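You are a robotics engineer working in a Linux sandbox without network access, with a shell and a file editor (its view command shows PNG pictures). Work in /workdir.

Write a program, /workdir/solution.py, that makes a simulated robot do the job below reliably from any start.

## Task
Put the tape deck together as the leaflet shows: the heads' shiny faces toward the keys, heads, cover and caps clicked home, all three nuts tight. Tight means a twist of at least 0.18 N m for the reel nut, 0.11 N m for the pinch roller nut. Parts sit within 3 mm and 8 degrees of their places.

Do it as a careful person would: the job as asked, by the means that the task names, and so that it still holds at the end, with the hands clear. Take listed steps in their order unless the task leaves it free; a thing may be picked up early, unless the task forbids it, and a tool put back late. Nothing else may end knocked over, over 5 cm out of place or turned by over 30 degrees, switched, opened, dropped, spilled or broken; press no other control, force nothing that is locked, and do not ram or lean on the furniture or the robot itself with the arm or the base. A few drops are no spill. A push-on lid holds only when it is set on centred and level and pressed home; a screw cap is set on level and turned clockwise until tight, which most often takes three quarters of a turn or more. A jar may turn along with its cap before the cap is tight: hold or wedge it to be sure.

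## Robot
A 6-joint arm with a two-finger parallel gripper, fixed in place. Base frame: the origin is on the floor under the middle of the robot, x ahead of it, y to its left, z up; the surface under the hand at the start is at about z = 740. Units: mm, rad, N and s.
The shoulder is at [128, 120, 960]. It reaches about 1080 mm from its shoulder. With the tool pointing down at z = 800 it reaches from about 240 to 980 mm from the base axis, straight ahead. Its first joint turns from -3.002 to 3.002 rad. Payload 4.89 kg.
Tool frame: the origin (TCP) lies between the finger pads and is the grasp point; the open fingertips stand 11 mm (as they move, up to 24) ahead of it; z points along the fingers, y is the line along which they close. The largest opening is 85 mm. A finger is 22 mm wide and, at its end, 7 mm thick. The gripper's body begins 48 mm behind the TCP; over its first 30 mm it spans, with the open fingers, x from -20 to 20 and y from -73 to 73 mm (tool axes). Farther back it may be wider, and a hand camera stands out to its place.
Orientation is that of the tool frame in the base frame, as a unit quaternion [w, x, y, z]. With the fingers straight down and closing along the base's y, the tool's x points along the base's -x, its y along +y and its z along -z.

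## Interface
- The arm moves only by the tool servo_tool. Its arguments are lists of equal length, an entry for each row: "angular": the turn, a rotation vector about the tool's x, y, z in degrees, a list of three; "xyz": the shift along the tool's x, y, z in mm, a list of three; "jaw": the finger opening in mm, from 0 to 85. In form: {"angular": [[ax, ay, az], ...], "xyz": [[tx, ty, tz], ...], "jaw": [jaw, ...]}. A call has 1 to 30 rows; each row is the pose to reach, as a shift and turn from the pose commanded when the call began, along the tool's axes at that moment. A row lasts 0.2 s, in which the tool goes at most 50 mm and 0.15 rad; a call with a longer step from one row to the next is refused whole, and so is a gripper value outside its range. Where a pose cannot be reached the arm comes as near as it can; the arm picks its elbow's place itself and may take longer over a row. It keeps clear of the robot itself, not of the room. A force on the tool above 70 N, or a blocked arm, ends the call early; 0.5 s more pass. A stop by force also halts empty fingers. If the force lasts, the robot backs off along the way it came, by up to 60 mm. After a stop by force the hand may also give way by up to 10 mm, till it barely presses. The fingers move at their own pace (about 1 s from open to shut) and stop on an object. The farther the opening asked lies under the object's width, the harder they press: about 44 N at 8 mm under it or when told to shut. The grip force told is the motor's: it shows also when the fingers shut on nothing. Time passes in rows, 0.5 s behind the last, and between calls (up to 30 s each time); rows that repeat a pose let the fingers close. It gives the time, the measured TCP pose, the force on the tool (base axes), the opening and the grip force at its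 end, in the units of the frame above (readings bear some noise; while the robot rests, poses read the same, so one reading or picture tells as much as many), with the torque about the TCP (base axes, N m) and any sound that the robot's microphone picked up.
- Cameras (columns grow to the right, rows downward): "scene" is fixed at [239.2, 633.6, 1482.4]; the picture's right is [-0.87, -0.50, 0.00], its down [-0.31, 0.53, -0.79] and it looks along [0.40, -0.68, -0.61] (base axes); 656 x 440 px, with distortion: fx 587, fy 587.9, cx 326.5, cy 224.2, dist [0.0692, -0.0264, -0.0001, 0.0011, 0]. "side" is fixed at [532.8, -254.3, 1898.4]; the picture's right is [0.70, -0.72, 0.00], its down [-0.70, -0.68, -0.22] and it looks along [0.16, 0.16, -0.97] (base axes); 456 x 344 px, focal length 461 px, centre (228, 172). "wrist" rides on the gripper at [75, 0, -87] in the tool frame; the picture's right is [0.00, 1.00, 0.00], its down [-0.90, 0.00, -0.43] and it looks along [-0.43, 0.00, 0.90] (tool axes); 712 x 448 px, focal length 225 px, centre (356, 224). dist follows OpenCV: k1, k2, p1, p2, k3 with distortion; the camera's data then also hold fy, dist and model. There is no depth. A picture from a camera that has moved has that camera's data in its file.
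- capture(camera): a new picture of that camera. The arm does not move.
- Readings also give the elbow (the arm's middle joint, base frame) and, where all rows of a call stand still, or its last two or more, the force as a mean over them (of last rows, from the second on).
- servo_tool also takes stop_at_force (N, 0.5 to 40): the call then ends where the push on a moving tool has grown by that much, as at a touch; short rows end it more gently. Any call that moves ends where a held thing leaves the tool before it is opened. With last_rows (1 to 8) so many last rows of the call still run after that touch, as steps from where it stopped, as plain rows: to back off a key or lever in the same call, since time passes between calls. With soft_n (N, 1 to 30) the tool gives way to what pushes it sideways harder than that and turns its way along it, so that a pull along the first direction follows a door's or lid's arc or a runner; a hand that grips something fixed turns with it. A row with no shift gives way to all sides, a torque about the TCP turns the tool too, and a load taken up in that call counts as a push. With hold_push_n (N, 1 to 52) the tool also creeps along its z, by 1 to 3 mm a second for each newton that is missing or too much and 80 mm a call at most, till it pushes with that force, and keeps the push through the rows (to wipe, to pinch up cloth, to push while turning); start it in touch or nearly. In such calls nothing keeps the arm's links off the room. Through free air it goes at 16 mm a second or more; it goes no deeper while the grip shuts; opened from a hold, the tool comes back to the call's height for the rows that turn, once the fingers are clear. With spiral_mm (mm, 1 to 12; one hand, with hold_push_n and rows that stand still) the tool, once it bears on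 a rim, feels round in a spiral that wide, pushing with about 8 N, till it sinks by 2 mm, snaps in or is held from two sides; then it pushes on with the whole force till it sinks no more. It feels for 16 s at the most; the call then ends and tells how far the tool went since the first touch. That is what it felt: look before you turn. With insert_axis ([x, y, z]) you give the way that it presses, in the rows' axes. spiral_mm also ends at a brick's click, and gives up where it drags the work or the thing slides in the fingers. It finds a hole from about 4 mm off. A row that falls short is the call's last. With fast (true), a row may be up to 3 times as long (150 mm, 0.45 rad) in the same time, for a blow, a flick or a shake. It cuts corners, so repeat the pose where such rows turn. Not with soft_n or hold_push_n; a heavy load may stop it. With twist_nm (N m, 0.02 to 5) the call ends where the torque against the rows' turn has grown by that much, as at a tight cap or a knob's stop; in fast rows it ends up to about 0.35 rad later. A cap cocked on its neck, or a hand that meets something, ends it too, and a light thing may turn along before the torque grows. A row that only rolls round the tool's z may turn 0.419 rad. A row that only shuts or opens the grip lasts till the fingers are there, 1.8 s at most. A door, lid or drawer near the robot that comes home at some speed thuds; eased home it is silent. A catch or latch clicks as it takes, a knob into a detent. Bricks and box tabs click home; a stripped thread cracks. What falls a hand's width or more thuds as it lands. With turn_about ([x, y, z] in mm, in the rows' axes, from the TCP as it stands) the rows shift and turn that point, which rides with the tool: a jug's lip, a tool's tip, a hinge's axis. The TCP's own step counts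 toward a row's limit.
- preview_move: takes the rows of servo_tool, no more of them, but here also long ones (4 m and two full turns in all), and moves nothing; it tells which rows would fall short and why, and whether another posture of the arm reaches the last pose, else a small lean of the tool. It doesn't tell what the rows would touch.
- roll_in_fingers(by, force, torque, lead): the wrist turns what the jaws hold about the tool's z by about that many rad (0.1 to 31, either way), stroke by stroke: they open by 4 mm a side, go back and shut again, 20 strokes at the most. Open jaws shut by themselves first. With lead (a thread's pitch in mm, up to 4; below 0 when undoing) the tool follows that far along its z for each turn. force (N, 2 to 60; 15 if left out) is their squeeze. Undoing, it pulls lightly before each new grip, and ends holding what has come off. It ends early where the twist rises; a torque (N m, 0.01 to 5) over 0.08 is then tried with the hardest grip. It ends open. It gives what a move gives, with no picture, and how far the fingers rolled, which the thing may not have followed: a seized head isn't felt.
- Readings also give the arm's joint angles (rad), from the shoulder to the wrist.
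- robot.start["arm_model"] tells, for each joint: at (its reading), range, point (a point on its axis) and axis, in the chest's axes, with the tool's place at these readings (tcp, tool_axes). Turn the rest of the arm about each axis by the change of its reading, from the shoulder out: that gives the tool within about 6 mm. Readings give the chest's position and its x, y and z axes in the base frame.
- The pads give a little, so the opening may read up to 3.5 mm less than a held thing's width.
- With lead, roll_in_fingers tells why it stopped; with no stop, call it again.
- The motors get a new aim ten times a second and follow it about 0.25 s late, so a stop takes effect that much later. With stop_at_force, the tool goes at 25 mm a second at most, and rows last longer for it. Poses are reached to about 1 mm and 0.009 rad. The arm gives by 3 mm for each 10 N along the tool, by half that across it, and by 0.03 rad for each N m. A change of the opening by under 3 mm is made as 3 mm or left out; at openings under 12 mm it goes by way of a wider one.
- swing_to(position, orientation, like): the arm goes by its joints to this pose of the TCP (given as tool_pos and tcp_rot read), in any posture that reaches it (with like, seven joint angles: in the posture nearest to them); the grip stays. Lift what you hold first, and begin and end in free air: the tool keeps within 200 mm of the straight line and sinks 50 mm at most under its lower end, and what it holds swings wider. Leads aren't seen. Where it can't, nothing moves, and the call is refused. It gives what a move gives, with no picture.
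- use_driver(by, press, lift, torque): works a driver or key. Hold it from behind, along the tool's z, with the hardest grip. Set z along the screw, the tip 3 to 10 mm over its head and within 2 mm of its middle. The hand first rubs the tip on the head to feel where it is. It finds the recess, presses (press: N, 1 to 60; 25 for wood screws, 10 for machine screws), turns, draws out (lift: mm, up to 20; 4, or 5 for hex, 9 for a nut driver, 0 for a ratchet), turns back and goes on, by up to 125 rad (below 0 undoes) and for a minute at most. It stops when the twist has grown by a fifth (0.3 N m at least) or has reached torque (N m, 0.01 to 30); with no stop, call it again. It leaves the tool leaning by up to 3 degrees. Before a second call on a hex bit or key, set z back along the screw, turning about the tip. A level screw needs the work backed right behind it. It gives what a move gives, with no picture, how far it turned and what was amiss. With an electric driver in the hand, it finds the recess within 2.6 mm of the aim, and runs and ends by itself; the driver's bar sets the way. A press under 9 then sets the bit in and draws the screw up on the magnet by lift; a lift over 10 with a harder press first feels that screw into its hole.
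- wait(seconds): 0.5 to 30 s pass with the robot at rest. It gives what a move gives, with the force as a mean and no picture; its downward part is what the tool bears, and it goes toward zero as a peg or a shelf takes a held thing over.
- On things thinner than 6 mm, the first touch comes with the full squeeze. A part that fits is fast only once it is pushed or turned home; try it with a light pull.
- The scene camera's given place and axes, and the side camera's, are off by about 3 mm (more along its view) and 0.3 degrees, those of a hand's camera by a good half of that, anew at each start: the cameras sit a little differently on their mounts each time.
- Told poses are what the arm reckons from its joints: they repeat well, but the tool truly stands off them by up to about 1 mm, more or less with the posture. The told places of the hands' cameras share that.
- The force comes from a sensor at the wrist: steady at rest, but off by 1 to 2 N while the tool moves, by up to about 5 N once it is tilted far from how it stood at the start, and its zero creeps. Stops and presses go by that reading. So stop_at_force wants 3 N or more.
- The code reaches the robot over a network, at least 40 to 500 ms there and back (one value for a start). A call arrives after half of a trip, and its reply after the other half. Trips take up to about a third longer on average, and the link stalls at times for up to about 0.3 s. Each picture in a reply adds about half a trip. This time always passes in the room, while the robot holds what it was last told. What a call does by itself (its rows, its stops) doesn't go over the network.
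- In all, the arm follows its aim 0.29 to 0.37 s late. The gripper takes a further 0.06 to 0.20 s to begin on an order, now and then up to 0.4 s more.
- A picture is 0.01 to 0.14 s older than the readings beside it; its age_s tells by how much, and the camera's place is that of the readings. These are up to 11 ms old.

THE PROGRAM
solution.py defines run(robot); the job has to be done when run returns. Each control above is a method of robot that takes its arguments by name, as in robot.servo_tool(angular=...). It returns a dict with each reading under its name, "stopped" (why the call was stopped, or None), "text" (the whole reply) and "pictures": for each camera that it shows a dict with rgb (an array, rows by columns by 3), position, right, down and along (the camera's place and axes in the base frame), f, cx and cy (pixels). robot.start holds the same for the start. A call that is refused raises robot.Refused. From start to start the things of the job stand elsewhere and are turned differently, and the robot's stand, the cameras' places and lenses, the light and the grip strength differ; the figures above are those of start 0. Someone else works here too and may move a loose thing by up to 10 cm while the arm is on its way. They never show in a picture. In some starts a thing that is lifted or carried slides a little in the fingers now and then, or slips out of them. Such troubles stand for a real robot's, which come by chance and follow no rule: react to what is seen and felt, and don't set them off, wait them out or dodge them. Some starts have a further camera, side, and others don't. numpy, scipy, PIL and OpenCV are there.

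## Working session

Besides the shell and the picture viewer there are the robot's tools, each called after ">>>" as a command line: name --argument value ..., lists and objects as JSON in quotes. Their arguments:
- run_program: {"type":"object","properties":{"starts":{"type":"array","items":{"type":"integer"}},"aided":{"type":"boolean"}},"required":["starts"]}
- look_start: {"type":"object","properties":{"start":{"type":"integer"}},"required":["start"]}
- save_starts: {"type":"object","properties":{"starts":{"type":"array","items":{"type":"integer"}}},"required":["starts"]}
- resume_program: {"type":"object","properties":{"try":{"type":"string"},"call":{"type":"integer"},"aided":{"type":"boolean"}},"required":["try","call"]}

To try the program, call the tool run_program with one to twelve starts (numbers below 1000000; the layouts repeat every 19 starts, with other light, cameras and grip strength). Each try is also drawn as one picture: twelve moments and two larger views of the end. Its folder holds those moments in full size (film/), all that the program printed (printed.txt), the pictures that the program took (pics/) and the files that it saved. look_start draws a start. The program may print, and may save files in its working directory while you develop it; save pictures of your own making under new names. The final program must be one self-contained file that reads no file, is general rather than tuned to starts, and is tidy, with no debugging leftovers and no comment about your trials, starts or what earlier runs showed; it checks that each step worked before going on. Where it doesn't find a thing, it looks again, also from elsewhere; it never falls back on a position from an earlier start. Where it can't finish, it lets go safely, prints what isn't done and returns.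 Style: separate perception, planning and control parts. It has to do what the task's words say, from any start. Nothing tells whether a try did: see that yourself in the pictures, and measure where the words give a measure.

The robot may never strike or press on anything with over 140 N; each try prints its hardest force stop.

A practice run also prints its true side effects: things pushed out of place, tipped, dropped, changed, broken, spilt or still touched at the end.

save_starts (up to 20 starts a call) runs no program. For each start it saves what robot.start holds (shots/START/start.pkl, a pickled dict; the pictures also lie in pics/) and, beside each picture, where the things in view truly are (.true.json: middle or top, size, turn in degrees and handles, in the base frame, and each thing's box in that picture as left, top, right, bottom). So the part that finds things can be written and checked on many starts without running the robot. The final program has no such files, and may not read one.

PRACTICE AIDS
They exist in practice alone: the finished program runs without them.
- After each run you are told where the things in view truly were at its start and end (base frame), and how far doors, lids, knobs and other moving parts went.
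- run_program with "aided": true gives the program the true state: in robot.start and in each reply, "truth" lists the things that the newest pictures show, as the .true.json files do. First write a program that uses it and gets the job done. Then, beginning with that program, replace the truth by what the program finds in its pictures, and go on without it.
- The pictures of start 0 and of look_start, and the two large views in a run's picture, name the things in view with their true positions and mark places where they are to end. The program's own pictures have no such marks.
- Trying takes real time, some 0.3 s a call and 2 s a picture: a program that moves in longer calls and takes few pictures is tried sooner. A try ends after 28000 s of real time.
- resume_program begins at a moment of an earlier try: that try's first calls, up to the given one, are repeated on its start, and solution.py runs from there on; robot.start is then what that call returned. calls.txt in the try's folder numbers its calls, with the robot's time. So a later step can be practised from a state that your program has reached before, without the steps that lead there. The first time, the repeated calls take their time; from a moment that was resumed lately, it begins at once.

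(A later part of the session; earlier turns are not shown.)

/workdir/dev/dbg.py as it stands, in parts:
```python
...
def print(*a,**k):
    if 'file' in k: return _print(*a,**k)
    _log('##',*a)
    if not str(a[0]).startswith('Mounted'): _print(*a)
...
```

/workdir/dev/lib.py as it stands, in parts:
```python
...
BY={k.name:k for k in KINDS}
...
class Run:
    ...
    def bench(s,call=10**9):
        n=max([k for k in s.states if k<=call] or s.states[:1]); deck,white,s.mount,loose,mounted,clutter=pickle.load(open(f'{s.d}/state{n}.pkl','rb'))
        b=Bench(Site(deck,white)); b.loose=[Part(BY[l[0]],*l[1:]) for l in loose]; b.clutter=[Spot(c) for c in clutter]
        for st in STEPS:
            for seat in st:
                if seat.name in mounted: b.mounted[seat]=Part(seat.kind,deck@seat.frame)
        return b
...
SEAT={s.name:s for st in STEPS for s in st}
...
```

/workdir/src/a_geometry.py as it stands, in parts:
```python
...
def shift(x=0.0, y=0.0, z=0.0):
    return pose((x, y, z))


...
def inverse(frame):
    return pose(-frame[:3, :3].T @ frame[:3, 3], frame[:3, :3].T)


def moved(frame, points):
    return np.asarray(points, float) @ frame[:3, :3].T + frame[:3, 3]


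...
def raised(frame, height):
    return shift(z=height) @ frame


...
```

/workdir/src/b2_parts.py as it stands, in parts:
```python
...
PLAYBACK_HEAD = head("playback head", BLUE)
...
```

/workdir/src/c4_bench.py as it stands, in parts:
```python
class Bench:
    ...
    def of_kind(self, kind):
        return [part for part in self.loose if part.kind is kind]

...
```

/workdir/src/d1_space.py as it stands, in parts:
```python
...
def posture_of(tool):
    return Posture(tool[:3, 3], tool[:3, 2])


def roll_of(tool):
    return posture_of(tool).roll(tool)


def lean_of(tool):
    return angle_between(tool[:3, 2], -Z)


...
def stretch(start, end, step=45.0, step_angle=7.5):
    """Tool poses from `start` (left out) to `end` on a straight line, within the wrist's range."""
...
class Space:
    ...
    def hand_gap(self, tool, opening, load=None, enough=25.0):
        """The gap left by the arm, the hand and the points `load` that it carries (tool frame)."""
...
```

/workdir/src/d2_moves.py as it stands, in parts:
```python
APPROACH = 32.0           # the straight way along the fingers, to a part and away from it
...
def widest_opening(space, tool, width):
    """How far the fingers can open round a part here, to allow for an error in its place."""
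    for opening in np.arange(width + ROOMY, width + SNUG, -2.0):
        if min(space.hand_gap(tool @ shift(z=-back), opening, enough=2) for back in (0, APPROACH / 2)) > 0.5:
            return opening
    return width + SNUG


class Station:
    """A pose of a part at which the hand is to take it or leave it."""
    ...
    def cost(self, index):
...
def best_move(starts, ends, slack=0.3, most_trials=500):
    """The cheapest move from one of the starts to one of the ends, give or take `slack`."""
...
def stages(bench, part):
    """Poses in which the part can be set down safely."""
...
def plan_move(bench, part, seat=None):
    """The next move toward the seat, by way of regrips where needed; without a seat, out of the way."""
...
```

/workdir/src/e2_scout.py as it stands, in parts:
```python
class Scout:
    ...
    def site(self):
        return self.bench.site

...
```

```bash
cd /workdir; cat src/e1_arm.py src/e2_scout.py src/e3_fitter.py src/f_job.py
```

```text
# =====================================================================================
# Control
# =====================================================================================

MOST_ROWS = 30


class Arm:
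    """The robot's calls, in terms of tool poses in the base frame."""

    def __init__(self, robot):
        self.robot = robot
        self.mount = np.eye(4)
        self.sounds = []
        self.note(robot.start)
        self.opening = float(np.clip(self.gap, 0, WIDEST))

    def note(self, reply):
        w, x, y, z = reply["tcp_rot"]
        self.tool = pose(reply["tool_pos"], Rotation.from_quat([x, y, z, w]).as_matrix())
        self.gap, self.stopped = reply["finger_gap"], reply.get("stopped")
        self.force = np.array(reply.get("mean force", reply["contact_force"]))
        self.reply = reply
        if reply.get("heard"):
            self.sounds.append(str(reply["heard"]))

    def send(self, poses, **options):
        steps = [inverse(self.tool) @ tool for tool in poses]
        self.note(self.robot.servo_tool(
            angular=[np.degrees(twist_between(np.eye(4), step)).tolist() for step in steps],
            xyz=[step[:3, 3].tolist() for step in steps], jaw=[self.opening] * len(steps), **options))

    def follow(self, corners, step=45.0, **options):
        """Go through the corner poses; tells whether the last one was reached."""
        rows, last = [], self.tool
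        for corner in corners:
            if not np.allclose(corner, last, atol=1e-3):
                rows += ([last] if rows else []) + stretch(last, corner, step)
                last = corner
        rows = rows or [last]
        for first in range(0, len(rows), MOST_ROWS):
            self.send(rows[first:first + MOST_ROWS], **options)
            if self.stopped:
                return False
        return np.linalg.norm(self.tool[:3, 3] - last[:3, 3]) < 4

    def travel(self, space, tool, opening=None, load=None):
        """Go to a pose by a clear way, with the fingers at a new opening if one is given."""
        if opening is not None and abs(opening - self.opening) > 1:
            openings, start = np.linspace(self.gap, opening, 4), self.tool
            while min(space.hand_gap(start, width) for width in openings) < 5 and start[2, 3] < self.tool[2, 3] + 100:
                start = raised(start, 10)
            if start is not self.tool:
                self.follow([start])
            self.set_fingers(opening)
        corners = space.route(self.tool, tool, self.gap, load)
        return corners is not None and self.follow(corners)

    def set_fingers(self, opening):
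        self.opening = float(np.clip(opening, 0, WIDEST))
        self.send([self.tool])

    def push(self, force, **options):
        """Bear straight down with a force, whichever way the hand leans."""
        self.send([self.tool] * 8, hold_push_n=force, insert_axis=(-self.tool[2, :3]).tolist(), **options)

    def roll(self, radians, torque, lead):
        """Turn what the fingers hold; tells whether the torque was reached. The fingers end open."""
        self.note(self.robot.roll_in_fingers(by=radians, force=20, torque=torque, lead=lead))
        self.opening = float(np.clip(self.gap, 0, WIDEST))
        return "torque asked" in (self.stopped or "")

    def look(self):
        data = self.robot.capture(camera="wrist")["pictures"]["wrist"]
        hand = hand_shape(round(float(np.clip(self.gap, 0, WIDEST))))
        return Picture(data, self.mount, [solid.at(self.tool) for solid in hand.solids])


class Scout:
    """Moves the hand camera about and keeps the bench up to date."""

    def __init__(self, arm):
        self.arm = arm
        self.bench = Bench(Site(spot_deck([Picture(arm.robot.start["pictures"]["scene"])])))

    @property
    def site(self):
        return self.bench.site

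    def look(self, at=None):
        """A picture in which all known parts but `at` count as being in the way."""
        picture = self.arm.look()
        picture.blockers += [self.site.case] + [solid for part in self.bench.parts(at) for solid in part.solids]
        return picture

    def shoot(self, views, at=None):
        pictures = []
        for view in views:
            if self.arm.travel(self.bench.space(), view, WIDEST):
                pictures.append(self.look(at))
        return pictures

    def close_ups(self, middle, radius, at=None):
        return self.shoot(close_views(self.bench.space(), self.site, middle, radius, self.arm.tool), at)

    def set_up(self):
        """Find the deck, learn how the hand camera sits, and find the parts."""
        pictures = self.find_deck()
        overview = self.shoot(table_views(self.bench.space(), self.site.deck))
        self.calibrate(pictures + overview)
        self.examine(find_spots(overview, self.site))

    def find_deck(self):
        for _ in range(3):
            pictures = self.shoot(deck_views(self.bench.space(), self.site.deck))
            if len(pictures) > 2 and self.calibrate(pictures) > 0.5:
                return pictures
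            cameras = [self.arm.robot.capture(camera=name)["pictures"][name] for name in self.arm.robot.start["pictures"]]
            self.bench.site = Site(spot_deck(pictures + [Picture(data) for data in cameras]))
        raise Trouble("the deck was not found")

    def calibrate(self, pictures):
        """Set the site and the camera's mount from the pictures; tells how well the deck fits them."""
        deck, self.arm.mount = calibrate(pictures, self.site.deck)
        fit = edge_fit(pictures, DECK, deck)
        self.bench.site = Site(deck, white_of(pictures[:4], deck))
        for picture in pictures:
            picture.blockers[-1] = self.site.case
            picture.tidy()
        return fit

    def examine(self, spots, until=None):
        """Look closely at the spots, the nearest first. Those that hold no part stay as clutter."""
        bench = self.bench
        bench.clutter = [old for old in bench.clutter if not any(old.meets(spot) for spot in spots)] + spots
        waiting = [spot for spot in spots if spot.radius < 110]
        while waiting and not (until and until()):
            spot = min(waiting, key=lambda spot: np.linalg.norm(spot.middle - self.arm.tool[:3, 3]))
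            waiting.remove(spot)
            if any(covered(spot.cells, part, 8).mean() > 0.8 for part in bench.parts()):
                bench.clutter.remove(spot)
                continue
            pictures = self.close_ups(spot.middle, spot.radius)
            kinds = [kind for kind in KINDS for _ in range(bench.wanted(kind))]
            parts = recognise(pictures, self.site, spot, kinds) if len(pictures) > 1 else []
            for part in parts:
                bench.add(part)
            if parts:
                bench.clutter.remove(spot)
        if not bench.missing():
            bench.clutter = [spot for spot in bench.clutter if spot.radius > 80]

    def search(self, kind, near=None):
        """Look for a part: round `near`, then all over the table, then again from another side."""
        bench, known = self.bench, len(self.bench.of_kind(kind))

        def is_found():
            return len(bench.of_kind(kind)) > known or kind not in bench.missing()

        if near is not None:
            middle = self.site.grounded(near[None])[0]
            self.examine(find_spots(self.shoot(views_round(bench.space(), middle)), self.site, middle, 170), is_found)
        for height, yaw in ((290, 0), (220, 50)):
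            if not is_found():
                overview = self.shoot(table_views(bench.space(), self.site.deck, height, yaw))
                self.examine(find_spots(overview, self.site), is_found)
        if not is_found():
            raise Trouble(f"the {kind.name} was not found")

    def look_again(self, part):
        """Find out anew how a part lies that was set down or disturbed."""
        pictures = self.close_ups(part.position, part.kind.radius, part)
        self.bench.forget(part)
        seen = locate(pictures, self.site, part.kind, part.position) if len(pictures) > 1 else None
        if seen is not None and seen.is_sure:
            self.bench.add(right_way_round(pictures, self.site, seen, part.frame))
        else:
            self.search(part.kind, part.position)

    def is_still_there(self, part):
        seen = refitted([self.look(part)], self.site, part.kind, part.frame)
        return seen.is_sure and np.linalg.norm(seen.position - part.position) < 2.5

    def held(self, part, hold):
        """The tool's pose in the frame of the part that it carries, after a look at the fingers."""
        tool, picture = self.arm.tool, self.look(part)
        seen = in_fingers(picture, self.site, part.kind, tool, tool @ inverse(hold))
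        picture.blockers += seen.solids
        error = moved(deck_in_view(picture, self.site) @ inverse(self.site.deck), seen.position) - seen.position
        return inverse(placed(tool @ inverse(hold), seen.position - error)) @ tool if seen.edges > 0.3 else hold

    def seated(self, seat):
        """The part that sits on the seat, or None; if it isn't plainly home, it is viewed from more sides."""
        frame = self.site.deck @ seat.frame
        seen = on_seat([self.look(self.bench.mounted.get(seat))], self.site, seat)
        if not (seen.is_sure and abs(seen.position[2] - frame[2, 3]) < 1.2):
            seen = on_seat(self.close_ups(frame[:3, 3], seat.kind.radius, self.bench.mounted.get(seat)), self.site, seat)
        return seen if seen.is_sure else None


class Mishap(Exception):
    """The part is not where it was meant to be; `near` is where to look for it."""

    def __init__(self, what, near=None):
        super().__init__(what)
        self.near = near


CLICK_FORCE = 36.0
THREAD_PITCH = 1.0


class Fitter:
    """Takes parts, sets them down and makes them fast."""

    def __init__(self, arm, scout):
        self.arm, self.scout, self.bench = arm, scout, scout.bench
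        self.part = None   # the part in the fingers
        self.hold, self.width = None, 0.0

    def check_grip(self):
        if not self.width - 4 < self.arm.gap < self.width + 2.5:
            kind, near = self.part.kind, moved(self.arm.tool, inverse(self.hold)[:3, 3])
            self.part = None
            raise Mishap(f"the {kind.name} left the fingers", near)

    def take(self, part, move):
        arm, tool = self.arm, move.start.frame @ move.hold
        ready = tool @ shift(z=-APPROACH)
        if not arm.travel(self.bench.space(), ready, widest_opening(move.start.space, tool, move.width)):
            raise Mishap(f"the way to the {part.kind.name} was blocked")
        if not self.scout.is_still_there(part):
            raise Mishap(f"the {part.kind.name} has moved")
        arm.follow([tool], step=5, stop_at_force=8)
        if np.linalg.norm(arm.tool[:3, 3] - tool[:3, 3]) < 2.5:
            opening = arm.opening
            arm.set_fingers(0)
            if move.width - 4 < arm.gap < move.width + 2.5:
                slide = (inverse(tool) @ arm.tool)[:3, 3] * [1, 0, 1]
                self.part, self.hold, self.width = part, move.hold @ pose(slide), move.width
                self.bench.forget(part)
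                arm.follow([raised(arm.tool, 25)], step=12)
                self.check_grip()
                return
            arm.set_fingers(max(opening, arm.gap + SNUG))
        arm.follow([ready], step=12)
        raise Mishap(f"the fingers did not get hold of the {part.kind.name}")

    def carry(self, frame):
        """Bring the held part to a pose."""
        load = moved(inverse(self.hold), self.part.kind.points)
        arrived = self.arm.travel(self.bench.space(), frame @ self.hold, load=load)
        self.check_grip()
        if not arrived:
            raise Mishap(f"the {self.part.kind.name} could not be carried there")

    def hover(self, frame, height):
        """Stop above a pose, and make up for any slide of the part in the fingers."""
        self.carry(raised(frame, height))
        before, self.hold = self.hold, self.scout.held(self.part, self.hold)
        if self.hold is not before:
            if working_gap(self.bench.space(), raised(frame @ self.hold, 2), self.width) < -2:
                raise Mishap(f"the {self.part.kind.name} slid too far in the fingers")
            self.arm.follow([raised(frame @ self.hold, height)], step=10)
            self.check_grip()

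    def height_over(self, frame):
        return (self.arm.tool @ inverse(self.hold))[2, 3] - frame[2, 3]

    def lower(self, frame, force=4):
        """Go down till the part touches or is a little below the pose; tells how far above it is left."""
        self.arm.follow([raised(frame @ self.hold, -1.5)], step=1.8, stop_at_force=force)
        self.check_grip()
        return self.height_over(frame)

    def let_go(self):
        self.arm.set_fingers(self.width + SNUG)
        self.part = None
        self.arm.follow([self.arm.tool @ shift(z=-APPROACH)], step=12)

    def set_down(self, frame):
        """Lay the held part on free ground, and see how it has come to lie."""
        part = Part(self.part.kind, frame)
        self.hover(frame, 22)
        if self.lower(frame) > 6:
            self.arm.follow([raised(self.arm.tool, 25)], step=12)
            self.bench.clutter.append(Spot(frame[:3, 3] + offsets_around(part.kind.radius + 15, 4)))
            raise Mishap(f"something lies where the {part.kind.name} was to be set down")
        self.let_go()
        self.bench.loose.append(part)
        self.scout.look_again(part)

    def put_aside(self):
        """Get rid of the held part at any free place."""
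        frame = plan_resting(self.bench, self.part, self.hold, self.width)
        if frame is None:
            raise Trouble(f"there is no place to set the {self.part.kind.name} down")
        self.set_down(frame)

    def insert(self, seat, frame):
        """Bring the held part onto its post or into its holes, feeling for them if it meets their rim."""
        for spiral in (2.5, 4):
            self.hover(frame, seat.travel + 9)
            height = self.lower(frame)
            if height > (2.5 if seat.clicks else 1):
                self.arm.push(9, spiral_mm=spiral)
                self.check_grip()
                height = self.height_over(frame)
            if height < seat.travel - 2.5:
                return
            self.arm.follow([raised(self.arm.tool, 12)], step=6)
        raise Mishap(f"the {seat.name} would not go on")

    def fit(self, seat, frame):
        """Put the held part on its seat and make it fast; tells whether it clicked or came tight."""
        self.insert(seat, frame)
        self.arm.sounds.clear()
        self.bench.mounted[seat] = Part(seat.kind, frame)
        if seat.twist:
            return self.tighten(seat)
        if seat.clicks:
            self.arm.push(CLICK_FORCE if lean_of(self.arm.tool) < 25 else 15)
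        self.let_go()
        return not seat.clicks or self.heard_click()

    def heard_click(self):
        return any(word in sound for sound in self.arm.sounds for word in ("snap", "click"))

    def press(self, seat):
        """Press a part home from above with shut fingers."""
        arm, space = self.arm, self.bench.space()
        top = moved(self.bench.site.deck @ seat.frame, [0, 0, seat.kind.rough.corners[:, 2].max() + finger_length(0)])
        tools = [placed(tool_down(heading(self.bench.site.deck[:3, 0]) + yaw), top) for yaw in (90, -90, 0, 180)]
        tool = min(filter(reachable, tools), key=lambda tool: abs(roll_of(tool)) // 150)
        if arm.travel(space, raised(tool, seat.travel + 10), 0):
            arm.follow([raised(tool, -2)], step=1.8, stop_at_force=5)
            arm.push(CLICK_FORCE)
            arm.follow([raised(arm.tool, 30)], step=12)
            arm.set_fingers(50)

    def tighten(self, seat):
        """Run the nut down its thread; tells whether the twist rose to what is wanted."""
        is_tight = False
        for _ in range(8):
            is_tight = self.arm.roll(30, seat.twist, THREAD_PITCH)
            if self.arm.stopped:
                break
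        self.part = None
        self.arm.follow([raised(self.arm.tool, APPROACH)], step=12)
        return is_tight


# =====================================================================================
# The job
# =====================================================================================

MOST_MOVES = 10   # for one part, regrips and fresh attempts included


class Job:
    def __init__(self, robot):
        self.arm = Arm(robot)
        self.scout = Scout(self.arm)
        self.bench = self.scout.bench
        self.fitter = Fitter(self.arm, self.scout)
        self.done = []

    def assemble(self):
        self.scout.set_up()
        for step in STEPS:
            for seat in in_order(self.bench, step):
                self.mount(seat)
                self.done.append(seat)
                print(f"Mounted: {seat.name}")

    def mount(self, seat):
        for _ in range(MOST_MOVES):
            part, move = self.next_move(seat)
            try:
                self.fitter.take(part, move)
                if move.end.seat is None:
                    self.fitter.set_down(move.end.frame)
                elif self.is_home(seat, self.fitter.fit(seat, move.end.frame)):
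                    return
            except Mishap as mishap:
                self.recover(part, mishap)
        raise Trouble(f"the {seat.name} could not be mounted")

    def next_move(self, seat):
        """A part for the seat and its next move; if none can be taken, a neighbour to clear away."""
        bench, target = self.bench, moved(self.bench.site.deck, seat.frame[:3, 3])
        if not bench.of_kind(seat.kind):
            self.scout.search(seat.kind)
        parts = sorted(bench.of_kind(seat.kind), key=lambda part: np.linalg.norm(part.position - target))
        for part in parts:
            move = plan_move(bench, part, seat)
            if move is not None:
                return part, move
        for other in sorted(bench.loose, key=lambda other: np.linalg.norm(other.position - parts[0].position))[1:4]:
            move = plan_move(bench, other)
            if move is not None:
                return other, move
        raise Trouble(f"the {seat.kind.name} cannot be taken where it lies")

    def is_home(self, seat, is_fast):
        """Check a part that was just fitted, pressing it again if it has not clicked."""
        frame = self.bench.site.deck @ seat.frame
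        seen = self.scout.seated(seat)
        if seen is not None and seat.clicks and (not is_fast or seen.position[2] - frame[2, 3] > 1.2):
            self.fitter.press(seat)
            is_fast, seen = True, self.scout.seated(seat)
        if seen is not None and is_fast and seen.position[2] - frame[2, 3] < 2:
            return True
        del self.bench.mounted[seat]
        if seen is None:
            raise Mishap(f"the {seat.name} is not on its seat", frame[:3, 3])
        print(f"The {seat.name} is not home yet")
        self.bench.loose.append(seen)
        return False

    def recover(self, part, mishap):
        """Empty the hand and find out where the part is now."""
        for _ in range(3):
            print(f"Again: {mishap}")
            if self.fitter.part is None:
                break
            try:
                return self.fitter.put_aside()
            except Mishap as next_mishap:
                mishap = next_mishap
        if self.fitter.part is not None:
            raise Trouble(f"the {part.kind.name} could not be set down")
        if mishap.near is None:
            self.scout.look_again(part)
        else:
            self.scout.search(part.kind, mishap.near)

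    def stand_clear(self):
        """Lay down whatever is still held, and lift the hand away."""
        arm = self.arm
        if self.fitter.part is not None:
            arm.follow([raised(arm.tool, TABLE_HEIGHT - arm.tool[2, 3])], step=5, stop_at_force=4)
            self.fitter.let_go()
        arm.follow([raised(arm.tool, max(0, TABLE_HEIGHT + 260 - arm.tool[2, 3]))])


def run(robot):
    job = Job(robot)
    try:
        job.assemble()
    except (Trouble, robot.Refused) as trouble:
        print(f"Stopped: {trouble}")
    job.stand_clear()
    left = [seat.name for step in STEPS for seat in step if seat not in job.done]
    print("Not done: " + ", ".join(left) if left else "The tape deck is together.")
```

```bash
cd /workdir; cat dev/dbg.py dev/lib.py dev/lg.sh dev/t14.py
```

```text
# ---- dev instrumentation
import pickle, time, resource
np.set_printoptions(suppress=True, precision=1, linewidth=200)
_LOG=open('log.txt','w'); _PICS=[]; _N=[0]
def _log(*a):
    print(_N[0], *a, file=_LOG, flush=True)
def _wrap(cls,name,fn):
    orig=getattr(cls,name) if isinstance(cls,type) else cls[name]
    def w(*a,**k):
        r=orig(*a,**k); fn(r,*a,**k); return r
    if isinstance(cls,type): setattr(cls,name,w)
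    else: cls[name]=w
def _pp(p): return 'None' if p is None else f'{p.kind.name} {p.position} up{np.round(p.frame[2,:3]*10)} s{p.score:.0f} e{p.edges:.2f} c{p.colour:.2f}{" leans" if p.leans else ""}'
_J=[None]; _INH=[]
def _note(r,arm,rep):
    if rep.get('heard') or rep.get('stopped'): _log('  t',rep['time_s'],arm.tool[:3,3],'F',arm.force,'gap',arm.gap,rep.get('heard') or '',(rep.get('stopped') or '').replace('stopped in row','r').split(';')[0][:70],rep.get('the tool went since the first touch',''),rep.get('fingers rolled',''))
_wrap(Arm,'note',_note)
_wrap(Arm,'roll',lambda r,arm,*a:_log('  roll',r,arm.tool[:3,3],arm.reply.get('fingers rolled'),arm.reply.get('strokes'),arm.reply['time_s']))
_wrap(Arm,'push',lambda r,arm,f,**k:_log('  push',f,k,'at',(arm.tool@inverse(_J[0].fitter.hold))[:3,3]-_J[0]._end[:3,3] if _J[0].fitter.part else arm.tool[:3,3]))
_wrap(Bench,'add',lambda r,b,p:_log('add',_pp(p),p in b.loose))
def _plan(r,b,p,seat=None):
    if r: _J[0]._end=r.end.frame
    _log('PLAN',_pp(p),'->',None if r is None else f'{r.end.seat.name if r.end.seat else r.end.frame[:3,3]} up{r.end.frame[2,:3].round()} lean {lean_of(r.start.frame@r.hold):.0f}>{lean_of(r.end.frame@r.hold):.0f} tip{moved(r.hold,[0,0,finger_length(r.width)])} cost {r.cost:.1f} cpu {time.process_time():.0f}')
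    pickle.dump((b.site.deck,b.site.white,_J[0].arm.mount,[(q.kind.name,q.frame,q.score,q.edges,q.colour,q.leans) for q in b.loose],[s.name for s in b.mounted],[c.cells for c in b.clutter]),open(f'state{_N[0]}.pkl','wb'))
_wrap(globals(),'plan_move',_plan)
def _inf(r,pic,site,kind,tool,exp):
    d=r.position-exp[:3,3]; _INH.append((len(_PICS),kind.name,exp)); pickle.dump(_INH,open('inhand.pkl','wb')); a=np.degrees(inverse(tool)[:3,:3]@exp[:3,:3]@twist_between(exp,r.frame))
    _log('  inhand',d,round(a[1]),f'e{r.edges:.2f} c{r.colour:.2f}','pic',len(_PICS),_tr(kind,r))
_wrap(globals(),'in_fingers',_inf)
_wrap(globals(),'deck_in_view',lambda r,p,s:_log('  deck',r[:2,3]-s.deck[:2,3]))
def _tr(kind,r):
    t=[t for t in (_PICS[-1][2] or []) if t.get('name')==kind.name and 'centre' in t]
    if not t: return ''
    c=moved(r.frame,[0,0,-4 if 'head' in kind.name else 0]); t=min(t,key=lambda t:np.linalg.norm(c-t['centre']))
    return f'err{c-t["centre"]} tilt{t["tilt"]}'
_wrap(globals(),'on_seat',lambda r,pics,site,seat:_log('  on_seat',len(pics),(inverse(site.deck@seat.frame)@r.frame)[:3,3],f'e{r.edges:.2f} c{r.colour:.2f}','pic',len(_PICS),_tr(seat.kind,r)))
_wrap(Scout,'is_still_there',lambda r,s,p:_log('  there',r,_LAST[0] and _pp(_LAST[0]),'pic',len(_PICS),_tr(p.kind,p)))
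_LAST=[None]
_wrap(globals(),'refitted',lambda r,*a,**k:_LAST.__setitem__(0,r))
_wrap(Fitter,'lower',lambda r,f,fr,**k:_log('  lower',(f.arm.tool@inverse(f.hold))[:3,3]-fr[:3,3]))
_wrap(Fitter,'take',lambda r,f,*a:_log('  took gap',f.arm.gap))
_wrap(Scout,'calibrate',lambda r,s,p:_log('calib',round(r,2),s.site.deck[:3,3],s.arm.mount[:3,3],len(p)))
_wrap(Scout,'examine',lambda r,s,sp,*a:_log('examined',len(sp),'missing',[k.name for k in s.bench.missing()],'clutter',[(c.middle.round().tolist(),round(c.radius)) for c in s.bench.clutter]))
_wrap(Arm,'travel',lambda r,a,sp,tool,*x,**k:r or _log('  travel failed',a.tool[:3,3],tool[:3,3],a.stopped))
_print=print
def print(*a,**k):
    if 'file' in k: return _print(*a,**k)
    _log('##',*a)
    if not str(a[0]).startswith('Mounted'): _print(*a)
_run=run; _init=Job.__init__
def _i(self,robot): _J[0]=self; _init(self,robot); _HOOK(self)
Job.__init__=_i
def _HOOK(job): pass
def run(robot):
    class R:
        def __getattr__(s,n):
            v=getattr(robot,n)
            if n not in ('capture','servo_tool','roll_in_fingers','wait'): return v
            def f(**k):
                r=v(**k); _N[0]+=1
                if n=='capture' and _J[0] and hasattr(_J[0],'arm'): _PICS.append((_J[0].arm.tool,_J[0].arm.gap,r.get('truth'),_N[0]))
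                return r
            return f
    try: _run(R())
    finally:
        pickle.dump(_PICS,open('pics.pkl','wb'))
        _log('cpu',time.process_time(),'MB',resource.getrusage(resource.RUSAGE_SELF).ru_maxrss//1024,'sim',_J[0].arm.reply['time_s'])
import pickle,time,json,glob,sys,os
for f in sorted(glob.glob('/workdir/src/[a-e]*.py')): exec(compile(open(f).read(),f,'exec'))
sys.path.insert(0,'/workdir/dev')
from off import load, save
np.set_printoptions(suppress=True,precision=2,linewidth=200)
def loadrun(d):
    d=glob.glob(f'/workdir/runs/{d}')[0]
    deck,mount,log=pickle.load(open(d+'/log.pkl','rb'))
    fs=sorted(glob.glob(d+'/pics/*wrist.png'))[1:]
    out=[]
    for f,l in zip(fs,log):
        p=Picture(load(f),mount,[s.at(l[1]) for s in hand_shape(round(min(85,l[2]))).solids]); p.tag=l[0]; p.file=f; p.log=l; out.append(p)
    return deck,mount,out
def overlay(p,sh,T,sc=8,w=32,c=None,h=None):
    c=p.project(T[:3,3] if c is None else c); h=h or w; x0,y0=int(c[0])-w,int(c[1])-h
    im=cv2.warpAffine(p.rgb,np.array([[sc,0,-x0*sc],[0,sc,-y0*sc]],float),(int(2*w*sc),int(2*h*sc)),flags=cv2.INTER_CUBIC)
    if sh is not None:
      for q in (p.project(visible_edges(p,sh,T)[0])-[x0,y0])*sc:
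        if 0<=q[0]<im.shape[1]-1 and 0<=q[1]<im.shape[0]-1: im[int(q[1]):int(q[1])+1+(sc>3),int(q[0]):int(q[0])+1+(sc>3)]=(0,255,0)
    return im
def S(step=2.03): return Shape([],step,hidden=[box((0,1),(0,1),(-999,-998))])
def groups(ps):
    out=[]
    for p in ps:
        if isinstance(p.tag,str): continue
        if out and np.allclose(out[-1][0],p.tag[0]): out[-1][2].append(p)
        else: out.append([p.tag[0],p.tag[1],[p]])
    return out
def truth(s):
    out=[]
    for f in glob.glob(f'/workdir/shots/{s}/pics/*.true.json'):
        for t in json.load(open(f))['things']:
            if not any(t['centre']==o['centre'] for o in out): out.append(t)
    return out
def near(ps,c): return min(groups(ps),key=lambda g:np.linalg.norm(g[0]-c))[2]
BY={k.name:k for k in KINDS}
def loadsite(d):
    deck,mount,ps=loadrun(d); c='/tmp/cal_'+d+'.pkl'
    if not os.path.exists(c):
        for p in ps: p.frame=p.told
        pickle.dump(calibrate(ps[:16],placed(deck,[*deck[:2,3],749.])),open(c,'wb'))
    deck,mount=pickle.load(open(c,'rb'))
    for p in ps: p.frame=p.told@mount; p.tidy()
    site=Site(deck,white_of(ps[:4],deck))
    for p in ps: p.blockers.append(site.case)
    return site,ps
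class Run:
    def __init__(s,d):
        s.d=glob.glob(f'/workdir/runs/{d}')[0]; s.log=pickle.load(open(s.d+'/pics.pkl','rb')) if os.path.exists(s.d+'/pics.pkl') else []
        s.fs=sorted(glob.glob(s.d+'/pics/*wrist.png')); s.fs=s.fs[len(s.fs)-len(s.log):]
        s.states=sorted(int(os.path.basename(f)[5:-4]) for f in glob.glob(s.d+'/state*.pkl'))
    def bench(s,call=10**9):
        n=max([k for k in s.states if k<=call] or s.states[:1]); deck,white,s.mount,loose,mounted,clutter=pickle.load(open(f'{s.d}/state{n}.pkl','rb'))
        b=Bench(Site(deck,white)); b.loose=[Part(BY[l[0]],*l[1:]) for l in loose]; b.clutter=[Spot(c) for c in clutter]
        for st in STEPS:
            for seat in st:
                if seat.name in mounted: b.mounted[seat]=Part(seat.kind,deck@seat.frame)
        return b
    def pic(s,n):
        tool,gap,tr,call=s.log[n-1]; b=s.bench(call)
        p=Picture(load(s.fs[n-1]),s.mount,[x.at(tool) for x in hand_shape(round(min(85,max(0,gap)))).solids]+[b.site.case]); p.tool,p.gap,p.truth,p.bench,p.call=tool,gap,tr,b,call
        return p
SEAT={s.name:s for st in STEPS for s in st}
def show(rows): 
    w=max(sum(i.shape[1] for i in r) for r in rows)
    rows=[np.hstack(r) for r in rows]; cv2.imwrite('/tmp/a.png',np.vstack([np.pad(r,((0,0),(0,w-r.shape[1]),(0,0))) for r in rows])[...,::-1])
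# lg.sh dir [from] [count]
awk -v a=${2:-0} '/examined/&&!f{f=1} f&&$1>=a' /workdir/runs/$1/log.txt | head -${3:-400} | sed 's/  */ /g; s/\[ /[/g; s/the force on the tool changed by as much as was asked/touch/; s/it sank and bears again, or is held from two sides/sank/' | cut -c1-${W:-190}
exec(open('/workdir/dev/lib.py').read())
print(len(hand_points(24)[0]))
for s in map(int,sys.argv[1:]):
    deck,mount=pickle.load(open(f'/tmp/cal_011_start{s}.pkl','rb')); b=Bench(Site(deck)); t00=time.time()
    for n,F,l in pickle.load(open(f'/tmp/parts{s}.pkl','rb')): b.add(Part(BY[n],F,leans=l))
    print('start',s)
    for step in STEPS:
        for seat in in_order(b,step):
            ps=b.of_kind(seat.kind); txt=''; t0=time.time(); show=False
            if ps:
                part=ps[0]
                for k in range(5):
                    m=plan_move(b,part,seat)
                    if m is None: txt+=' NONE'; show=True; break
                    tip=moved(m.hold,[0,0,finger_length(m.width)])
                    txt+=f' [{lean_of(m.start.frame@m.hold):.0f}>{lean_of(m.end.frame@m.hold):.0f} w{m.width:.0f} tip{tip.round(0)} g{m.start.gap(m.hold,m.width):.1f},{m.end.gap(m.hold,m.width):.1f} c{m.cost:.1f}]'
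                    show|=m.cost>4.5
                    b.forget(part)
                    if m.end.seat: break
                    part=Part(part.kind,m.end.frame); b.loose.append(part); txt+=f' up{m.end.frame[2,:3].round()}'
                b.forget(part)
            b.mounted[seat]=Part(seat.kind,deck@seat.frame)
            if show or s==0: print('  ',seat.name,txt.replace('  ',' '),f'{time.time()-t0:.1f}s',flush=True)
```

```bash
cd /workdir; cat > dev/t20.py <<'EOF'
exec(open('/workdir/dev/lib.py').read())
for d,name in (('014_start1','erase head'),('014_start6','erase head'),('014_start7','erase head'),('014_start5','playback head')):
    r=Run(d); print(d,r.states)
    for line in open(r.d+'/log.txt'):
        if 'PLAN' in line and 'None' in line: print(line[:170].strip()); call=int(line.split()[0]); break
    b=r.bench(call); part=b.of_kind(BY[name])[0]; loc=inverse(b.site.deck)@part.frame
    print('local',loc[:3,3],'axes',loc[:3,:3].T.round(2).tolist())
    print('near',[(p.kind.name,(inverse(b.site.deck)@p.frame)[:3,3].round().tolist()) for p in b.loose if p is not part and np.linalg.norm(p.position-part.position)<120],[(moved(inverse(b.site.deck),c.middle).round(),c.radius) for c in b.clutter])
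    space=b.space(part); kind=part.kind
    st=Station(space,kind,part.frame); g=st.grips
    idx=np.nonzero(np.isfinite(st.estimates))[0]; t=time.time()
    ok=[i for i in idx if np.isfinite(st.cost(i))]
    print('grips',len(g.holds),'stance ok',len(idx),'feasible',len(ok),time.time()-t, 'leans',sorted({round(lean_of(part.frame@g.holds[i])) for i in ok}))
    end=Station(space,kind,b.site.deck@SEAT[name].frame,SEAT[name])
    both=[i for i in ok if np.isfinite(end.estimates[i]) and np.isfinite(end.cost(i))]; print('direct',len(both))
    t=time.time(); m=best_move([st],[Station(space,kind,f) for f in stages(b,part)],most_trials=100000); print(m and m.cost,time.time()-t)
EOF
python dev/t20.py
```

```text
014_start1 [153, 172, 191, 210, 229, 248, 267, 286, 305, 324]
153 PLAN erase head [655.9 299.6 757. ] up[10.  0.  0.] s97 e0.40 c0.60 -> None
local [-319.48 -129.2     8.  ] axes [[-0.0, 0.0, 1.0], [0.34, -0.94, 0.0], [0.94, 0.34, 0.0]]
near [('guide roller', [-436.0, -146.0, -2.0]), ('capstan sleeve', [-311.0, -181.0, 1.0])] [(array([558.,  11.,  -3.]), 121.44107818603516)]
grips 7224 stance ok 435 feasible 0 0.5806167125701904 leans []
direct 0
None 0.03762674331665039
014_start6 [146, 165, 184, 203, 222, 241, 260, 279, 298, 317]
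146 PLAN erase head [705.9 286.1 757. ] up[10. -0.  0.] s104 e0.44 c0.46 -> None
local [-255.96  -78.41    8.  ] axes [[-0.0, -0.0, 1.0], [-0.02, -1.0, -0.0], [1.0, -0.02, 0.0]]
near [('capstan sleeve', [-199.0, -131.0, 10.0]), ('record head', [-223.0, -185.0, -1.0]), ('playback head', [-317.0, -76.0, 8.0]), ('reel platter', [-222.0, 32.0, 5.0])] [(array([556.,  11.,  -3.]), 122.09323120117188)]
grips 7224 stance ok 435 feasible 0 0.6064817905426025 leans []
direct 0
None 0.03354001045227051
014_start7 [156, 175, 194, 213, 232, 251, 270, 289, 308, 327]
156 PLAN erase head [338.5 644.2 757. ] up[10.  0.  0.] s129 e0.52 c0.58 -> None
local [-185.6   -90.73    8.  ] axes [[-0.0, -0.0, 1.0], [0.91, 0.42, 0.0], [-0.42, 0.91, 0.0]]
near [('roller cap', [-157.0, -198.0, -3.0]), ('record head', [-237.0, -124.0, 8.0]), ('capstan sleeve', [-295.0, -119.0, 10.0]), ('playback head', [-197.0, -137.0, 8.0])] [(array([552.,  10.,  -3.]), 122.2621078491211)]
grips 7224 stance ok 435 feasible 0 0.9104218482971191 leans []
direct 0
None 0.029916763305664062
014_start5 [137, 167, 187, 202, 221, 240, 259, 278, 297, 316, 335, 354, 373]
202 PLAN playback head [606.  325.3 757.4] up[10.  0. -0.] s129 e0.52 c0.67 leans -> None
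local [-345.65 -129.67    8.4 ] axes [[-0.01, -0.02, 1.0], [0.25, 0.97, 0.02], [-0.97, 0.25, -0.0]]
near [('guide roller', [-395.0, -69.0, 7.0]), ('capstan sleeve', [-240.0, -119.0, 10.0])] [(array([556.,  10.,  -3.]), 122.0656509399414)]
grips 7224 stance ok 404 feasible 0 0.5095767974853516 leans []
direct 0
None 0.037969112396240234
```

View /workdir/start0/pics/000_scene.png

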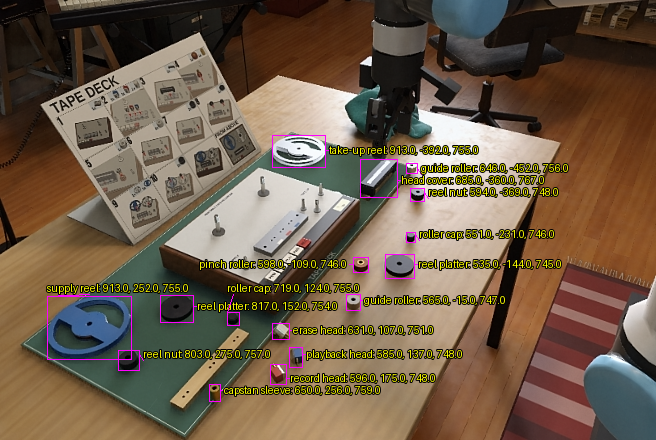

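```bash
cd /workdir; grep -n "travel failed" runs/014_start0/log.txt | head -3; cat > dev/t21.py <<'EOF'
exec(open('/workdir/dev/lib.py').read())
r=Run('014_start0')
call=[int(l.split()[0]) for l in open(r.d+'/log.txt') if 'travel failed' in l][0]
b=r.bench(call); part=b.of_kind(PLAYBACK_HEAD)[0]; m=plan_move(b,part,SEAT['playback head'])
tool=m.start.frame@m.hold; ready=tool@shift(z=-APPROACH); start=[l for l in r.log if l[3]<=call][-1][0]
sp=b.space(); op=widest_opening(m.start.space,tool,m.width)
print(op,roll_of(start),roll_of(ready),lean_of(start),lean_of(ready),start[:3,3],ready[:3,3])
for h in range(0,300,30): 
    a,c=raised(start,h),raised(ready,h+start[2,3]-ready[2,3]); po=posture_of(raised(ready,h))
    print(h,round(sp.hand_gap(raised(ready,h),op),1),round(po.span),round(roll_of(raised(ready,h))),np.round([sp.hand_gap(t,op) for t in stretch(a,c,15)]).min())
EOF
python dev/t21.py
```

```text
63:215   travel failed [564.3 231.5 801.4] [458.2 267.  783.3] None
67:223   travel failed [480.8 375.9 800.6] [458.2 267.2 783.3] None
71:231   travel failed [563.6 232.4 801.6] [458.1 267.5 783.3] None
31.0 -19.289421894050474 166.53547684758368 0.16207952156010522 55.007272673405694 [564.3 231.4 801.4] [458.21 267.03 783.26]
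0 20.2 221 167 -inf
30 -inf 207 167 -inf
60 -inf 196 167 -inf
90 -inf 189 167 -inf
120 -inf 187 167 -inf
150 -inf 190 167 -inf
180 -inf 198 167 -inf
210 -inf 209 167 -inf
240 25.0 224 167 25.0
270 25.0 242 167 25.0
```

```bash
cd /workdir; sh dev/lg.sh 014_start13 0 40 | grep -v " add "; echo; sh dev/lg.sh 014_start0 0 64 | grep -v " add "| tail -42
```

```text
141 examined 20 missing ['capstan sleeve'] clutter [([497.0, 310.0, 746.0], 11), ([603.0, 15.0, 755.0], 10), ([739.0, -529.0, 746.0], 114)]
141 PLAN erase head [539.6 358.8 748. ] up[10. 0. -0.] s99 e0.46 c0.44 -> erase head up[0. 0. 1.] lean 35>55 tip[0.8 0. 0.6] cost 10.9 cpu 71
144 there True erase head [540.2 358.7 748. ] up[10. 0. -0.] s123 e0.57 c0.61 pic 70 err[0.1 -0.3 0. ] tilt90
147 took gap 18.0
149 inhand [0.5 -0.2 -0.9] 0 e0.61 c-0.57 pic 71 err[0.4 -0.8 -1.1] tilt0
149 deck [-0. -0.4]
151 t 287.9 [682.1 56.2 848.2] F [-0.3 2. 1. ] gap 18.0 r 9: touch 
151 lower [0.1 -0. 5.6]
152 push 9 {'spiral_mm': 2.5} at [-0.3 -1.9 0.5]
153 push 15 {} at [-0.1 -2.2 -1.5]
156 on_seat 1 [-0.1 0.3 -1.5] e0.53 c-0.43 pic 72 err[0.7 0.2 -2.5] tilt7
163 on_seat 3 [0.6 -0.1 1.8] e0.28 c-0.78 pic 75 err[0.3 -0.5 0.8] tilt7
163 ## Again: the erase head is not on its seat
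171 examined 0 missing ['erase head', 'capstan sleeve'] clutter [([497.0, 310.0, 746.0], 11), ([603.0, 15.0, 755.0], 10), ([739.0, -529.0, 746.0], 114)]
207 examined 3 missing ['erase head'] clutter [([497.0, 310.0, 746.0], 11), ([600.0, 25.0, 754.0], 12), ([739.0, -528.0, 746.0], 114)]
249 examined 7 missing ['erase head'] clutter [([497.0, 310.0, 746.0], 11), ([601.0, 77.0, 755.0], 54), ([734.0, -515.0, 746.0], 115), ([673.0, 42.0, 824.0], 5), ([866.0, -562.0, 746.0], 6)]
249 ## Stopped: the erase head was not found
250 ## Not done: erase head, record head, playback head, head cover, capstan sleeve, pinch roller, pinch roller nut, left guide roller, right guide roller, left roller cap, right roller cap,
250 cpu 94.824163632 MB 451 sim 468.8

176 push 9 {'spiral_mm': 2.5} at [-0.5 1.5 3.1]
177 t 319.0 [733.6 -41. 842.9] F [4.8 2.1 11.3] gap 18.0 snap 
177 push 15 {} at [-0.3 0.6 -1.2]
180 on_seat 1 [-0. 0.3 0.1] e0.57 c0.10 pic 81 err[1.3 -0.7 1.1] tilt1
180 ## Mounted: erase head
180 PLAN record head [593.8 176.2 748. ] up[10. 0. 0.] s113 e0.44 c0.80 -> record head up[0. -0. 1.] lean 50>40 tip[2.9 0. -1.2] cost 10.3 cpu 87
183 there True record head [593.5 176.1 748. ] up[10. 0. 0.] s147 e0.60 c0.81 pic 82 err[1.4 -0.5 0. ] tilt90
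186 took gap 18.0
188 inhand [-0.2 0. 1.6] 0 e0.46 c-0.09 pic 83 err[0.6 -0.1 0.4] tilt1
188 deck [-0.1 0.3]
190 t 344.9 [732.4 -70.4 850.4] F [-0.6 0.1 0. ] gap 18.0 r 7: touch 
190 lower [-0.6 -0.4 8.4]
191 t 352.9 [732.8 -69.4 845.8] F [-0.4 -0.2 7.2] gap 18.0 r 8: sank [0.2, 0.7, -3.2] 
191 push 9 {'spiral_mm': 2.5} at [-0.3 0.8 4. ]
192 t 355.2 [732.9 -70.1 842.3] F [-3.2 0.9 11.9] gap 18.0 snap 
192 push 15 {} at [-0.2 0.2 0.6]
195 on_seat 1 [-0. 0.2 1.2] e0.46 c0.16 pic 84 err[1.2 -0.7 1.2] tilt1
195 ## Mounted: record head
195 PLAN playback head [588.8 133.9 748. ] up[10. 0. -0.] s104 e0.42 c0.69 -> [496.3 289.5 748. ] up[1. 0. 0.] lean 0>0 tip[-3. 0. -0.] cost 11.9 cpu 98
198 there True playback head [588.2 134. 748. ] up[10. 0. -0.] s147 e0.60 c0.82 pic 85 err[1.2 -0.1 0. ] tilt90
201 took gap 18.0
203 inhand [0.8 -0.5 2.9] 1 e0.39 c0.07 pic 86 err[0.3 -0.6 2.1] tilt90
203 deck [0. 0.]
205 t 387.0 [495.5 290. 769.4] F [0.1 0.4 0. ] gap 18.0 r 14: touch 
205 lower [-0.4 -0.3 2.7]
214 PLAN playback head [497.1 289.9 748. ] up[10. 0. -0.] s146 e0.49 c0.67 -> playback head up[0. -0. 1.] lean 55>35 tip[3. 0. -0.9] cost 10.2 cpu 100
215 travel failed [564.3 231.5 801.4] [458.2 267. 783.3] None
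215 ## Again: the way to the playback head was blocked
222 PLAN playback head [497.2 289.8 748. ] up[10. 0. -0.] s128 e0.44 c0.66 -> playback head up[0. -0. 1.] lean 55>35 tip[3. 0. -0.9] cost 10.2 cpu 102
223 travel failed [480.8 375.9 800.6] [458.2 267.2 783.3] None
223 ## Again: the way to the playback head was blocked
230 PLAN playback head [497.2 290. 748. ] up[10. 0. -0.] s126 e0.44 c0.66 -> playback head up[0. -0. 1.] lean 55>35 tip[3. 0. -0.9] cost 10.2 cpu 105
231 travel failed [563.6 232.4 801.6] [458.1 267.5 783.3] None
231 ## Again: the way to the playback head was blocked
238 PLAN playback head [497.1 290. 748. ] up[10. 0. -0.] s126 e0.44 c0.67 -> playback head up[0. -0. 1.] lean 55>35 tip[3. 0. -0.9] cost 10.2 cpu 107
239 travel failed [480.5 378.3 801.6] [458. 267.3 783.3] None
239 ## Again: the way to the playback head was blocked
246 PLAN playback head [497.1 290. 748. ] up[10. 0. -0.] s156 e0.52 c0.67 -> playback head up[0. -0. 1.] lean 55>35 tip[3. 0. -0.9] cost 10.2 cpu 109
247 travel failed [564.6 232.5 800.8] [458. 267.5 783.3] None
247 ## Again: the way to the playback head was blocked
254 PLAN playback head [497.2 289.9 748. ] up[10. 0. -0.] s132 e0.46 c0.65 -> playback head up[0. -0. 1.] lean 55>35 tip[3. 0. -0.9] cost 10.2 cpu 111
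255 travel failed [480.8 377.1 801.1] [458. 267.5 783.3] None
```

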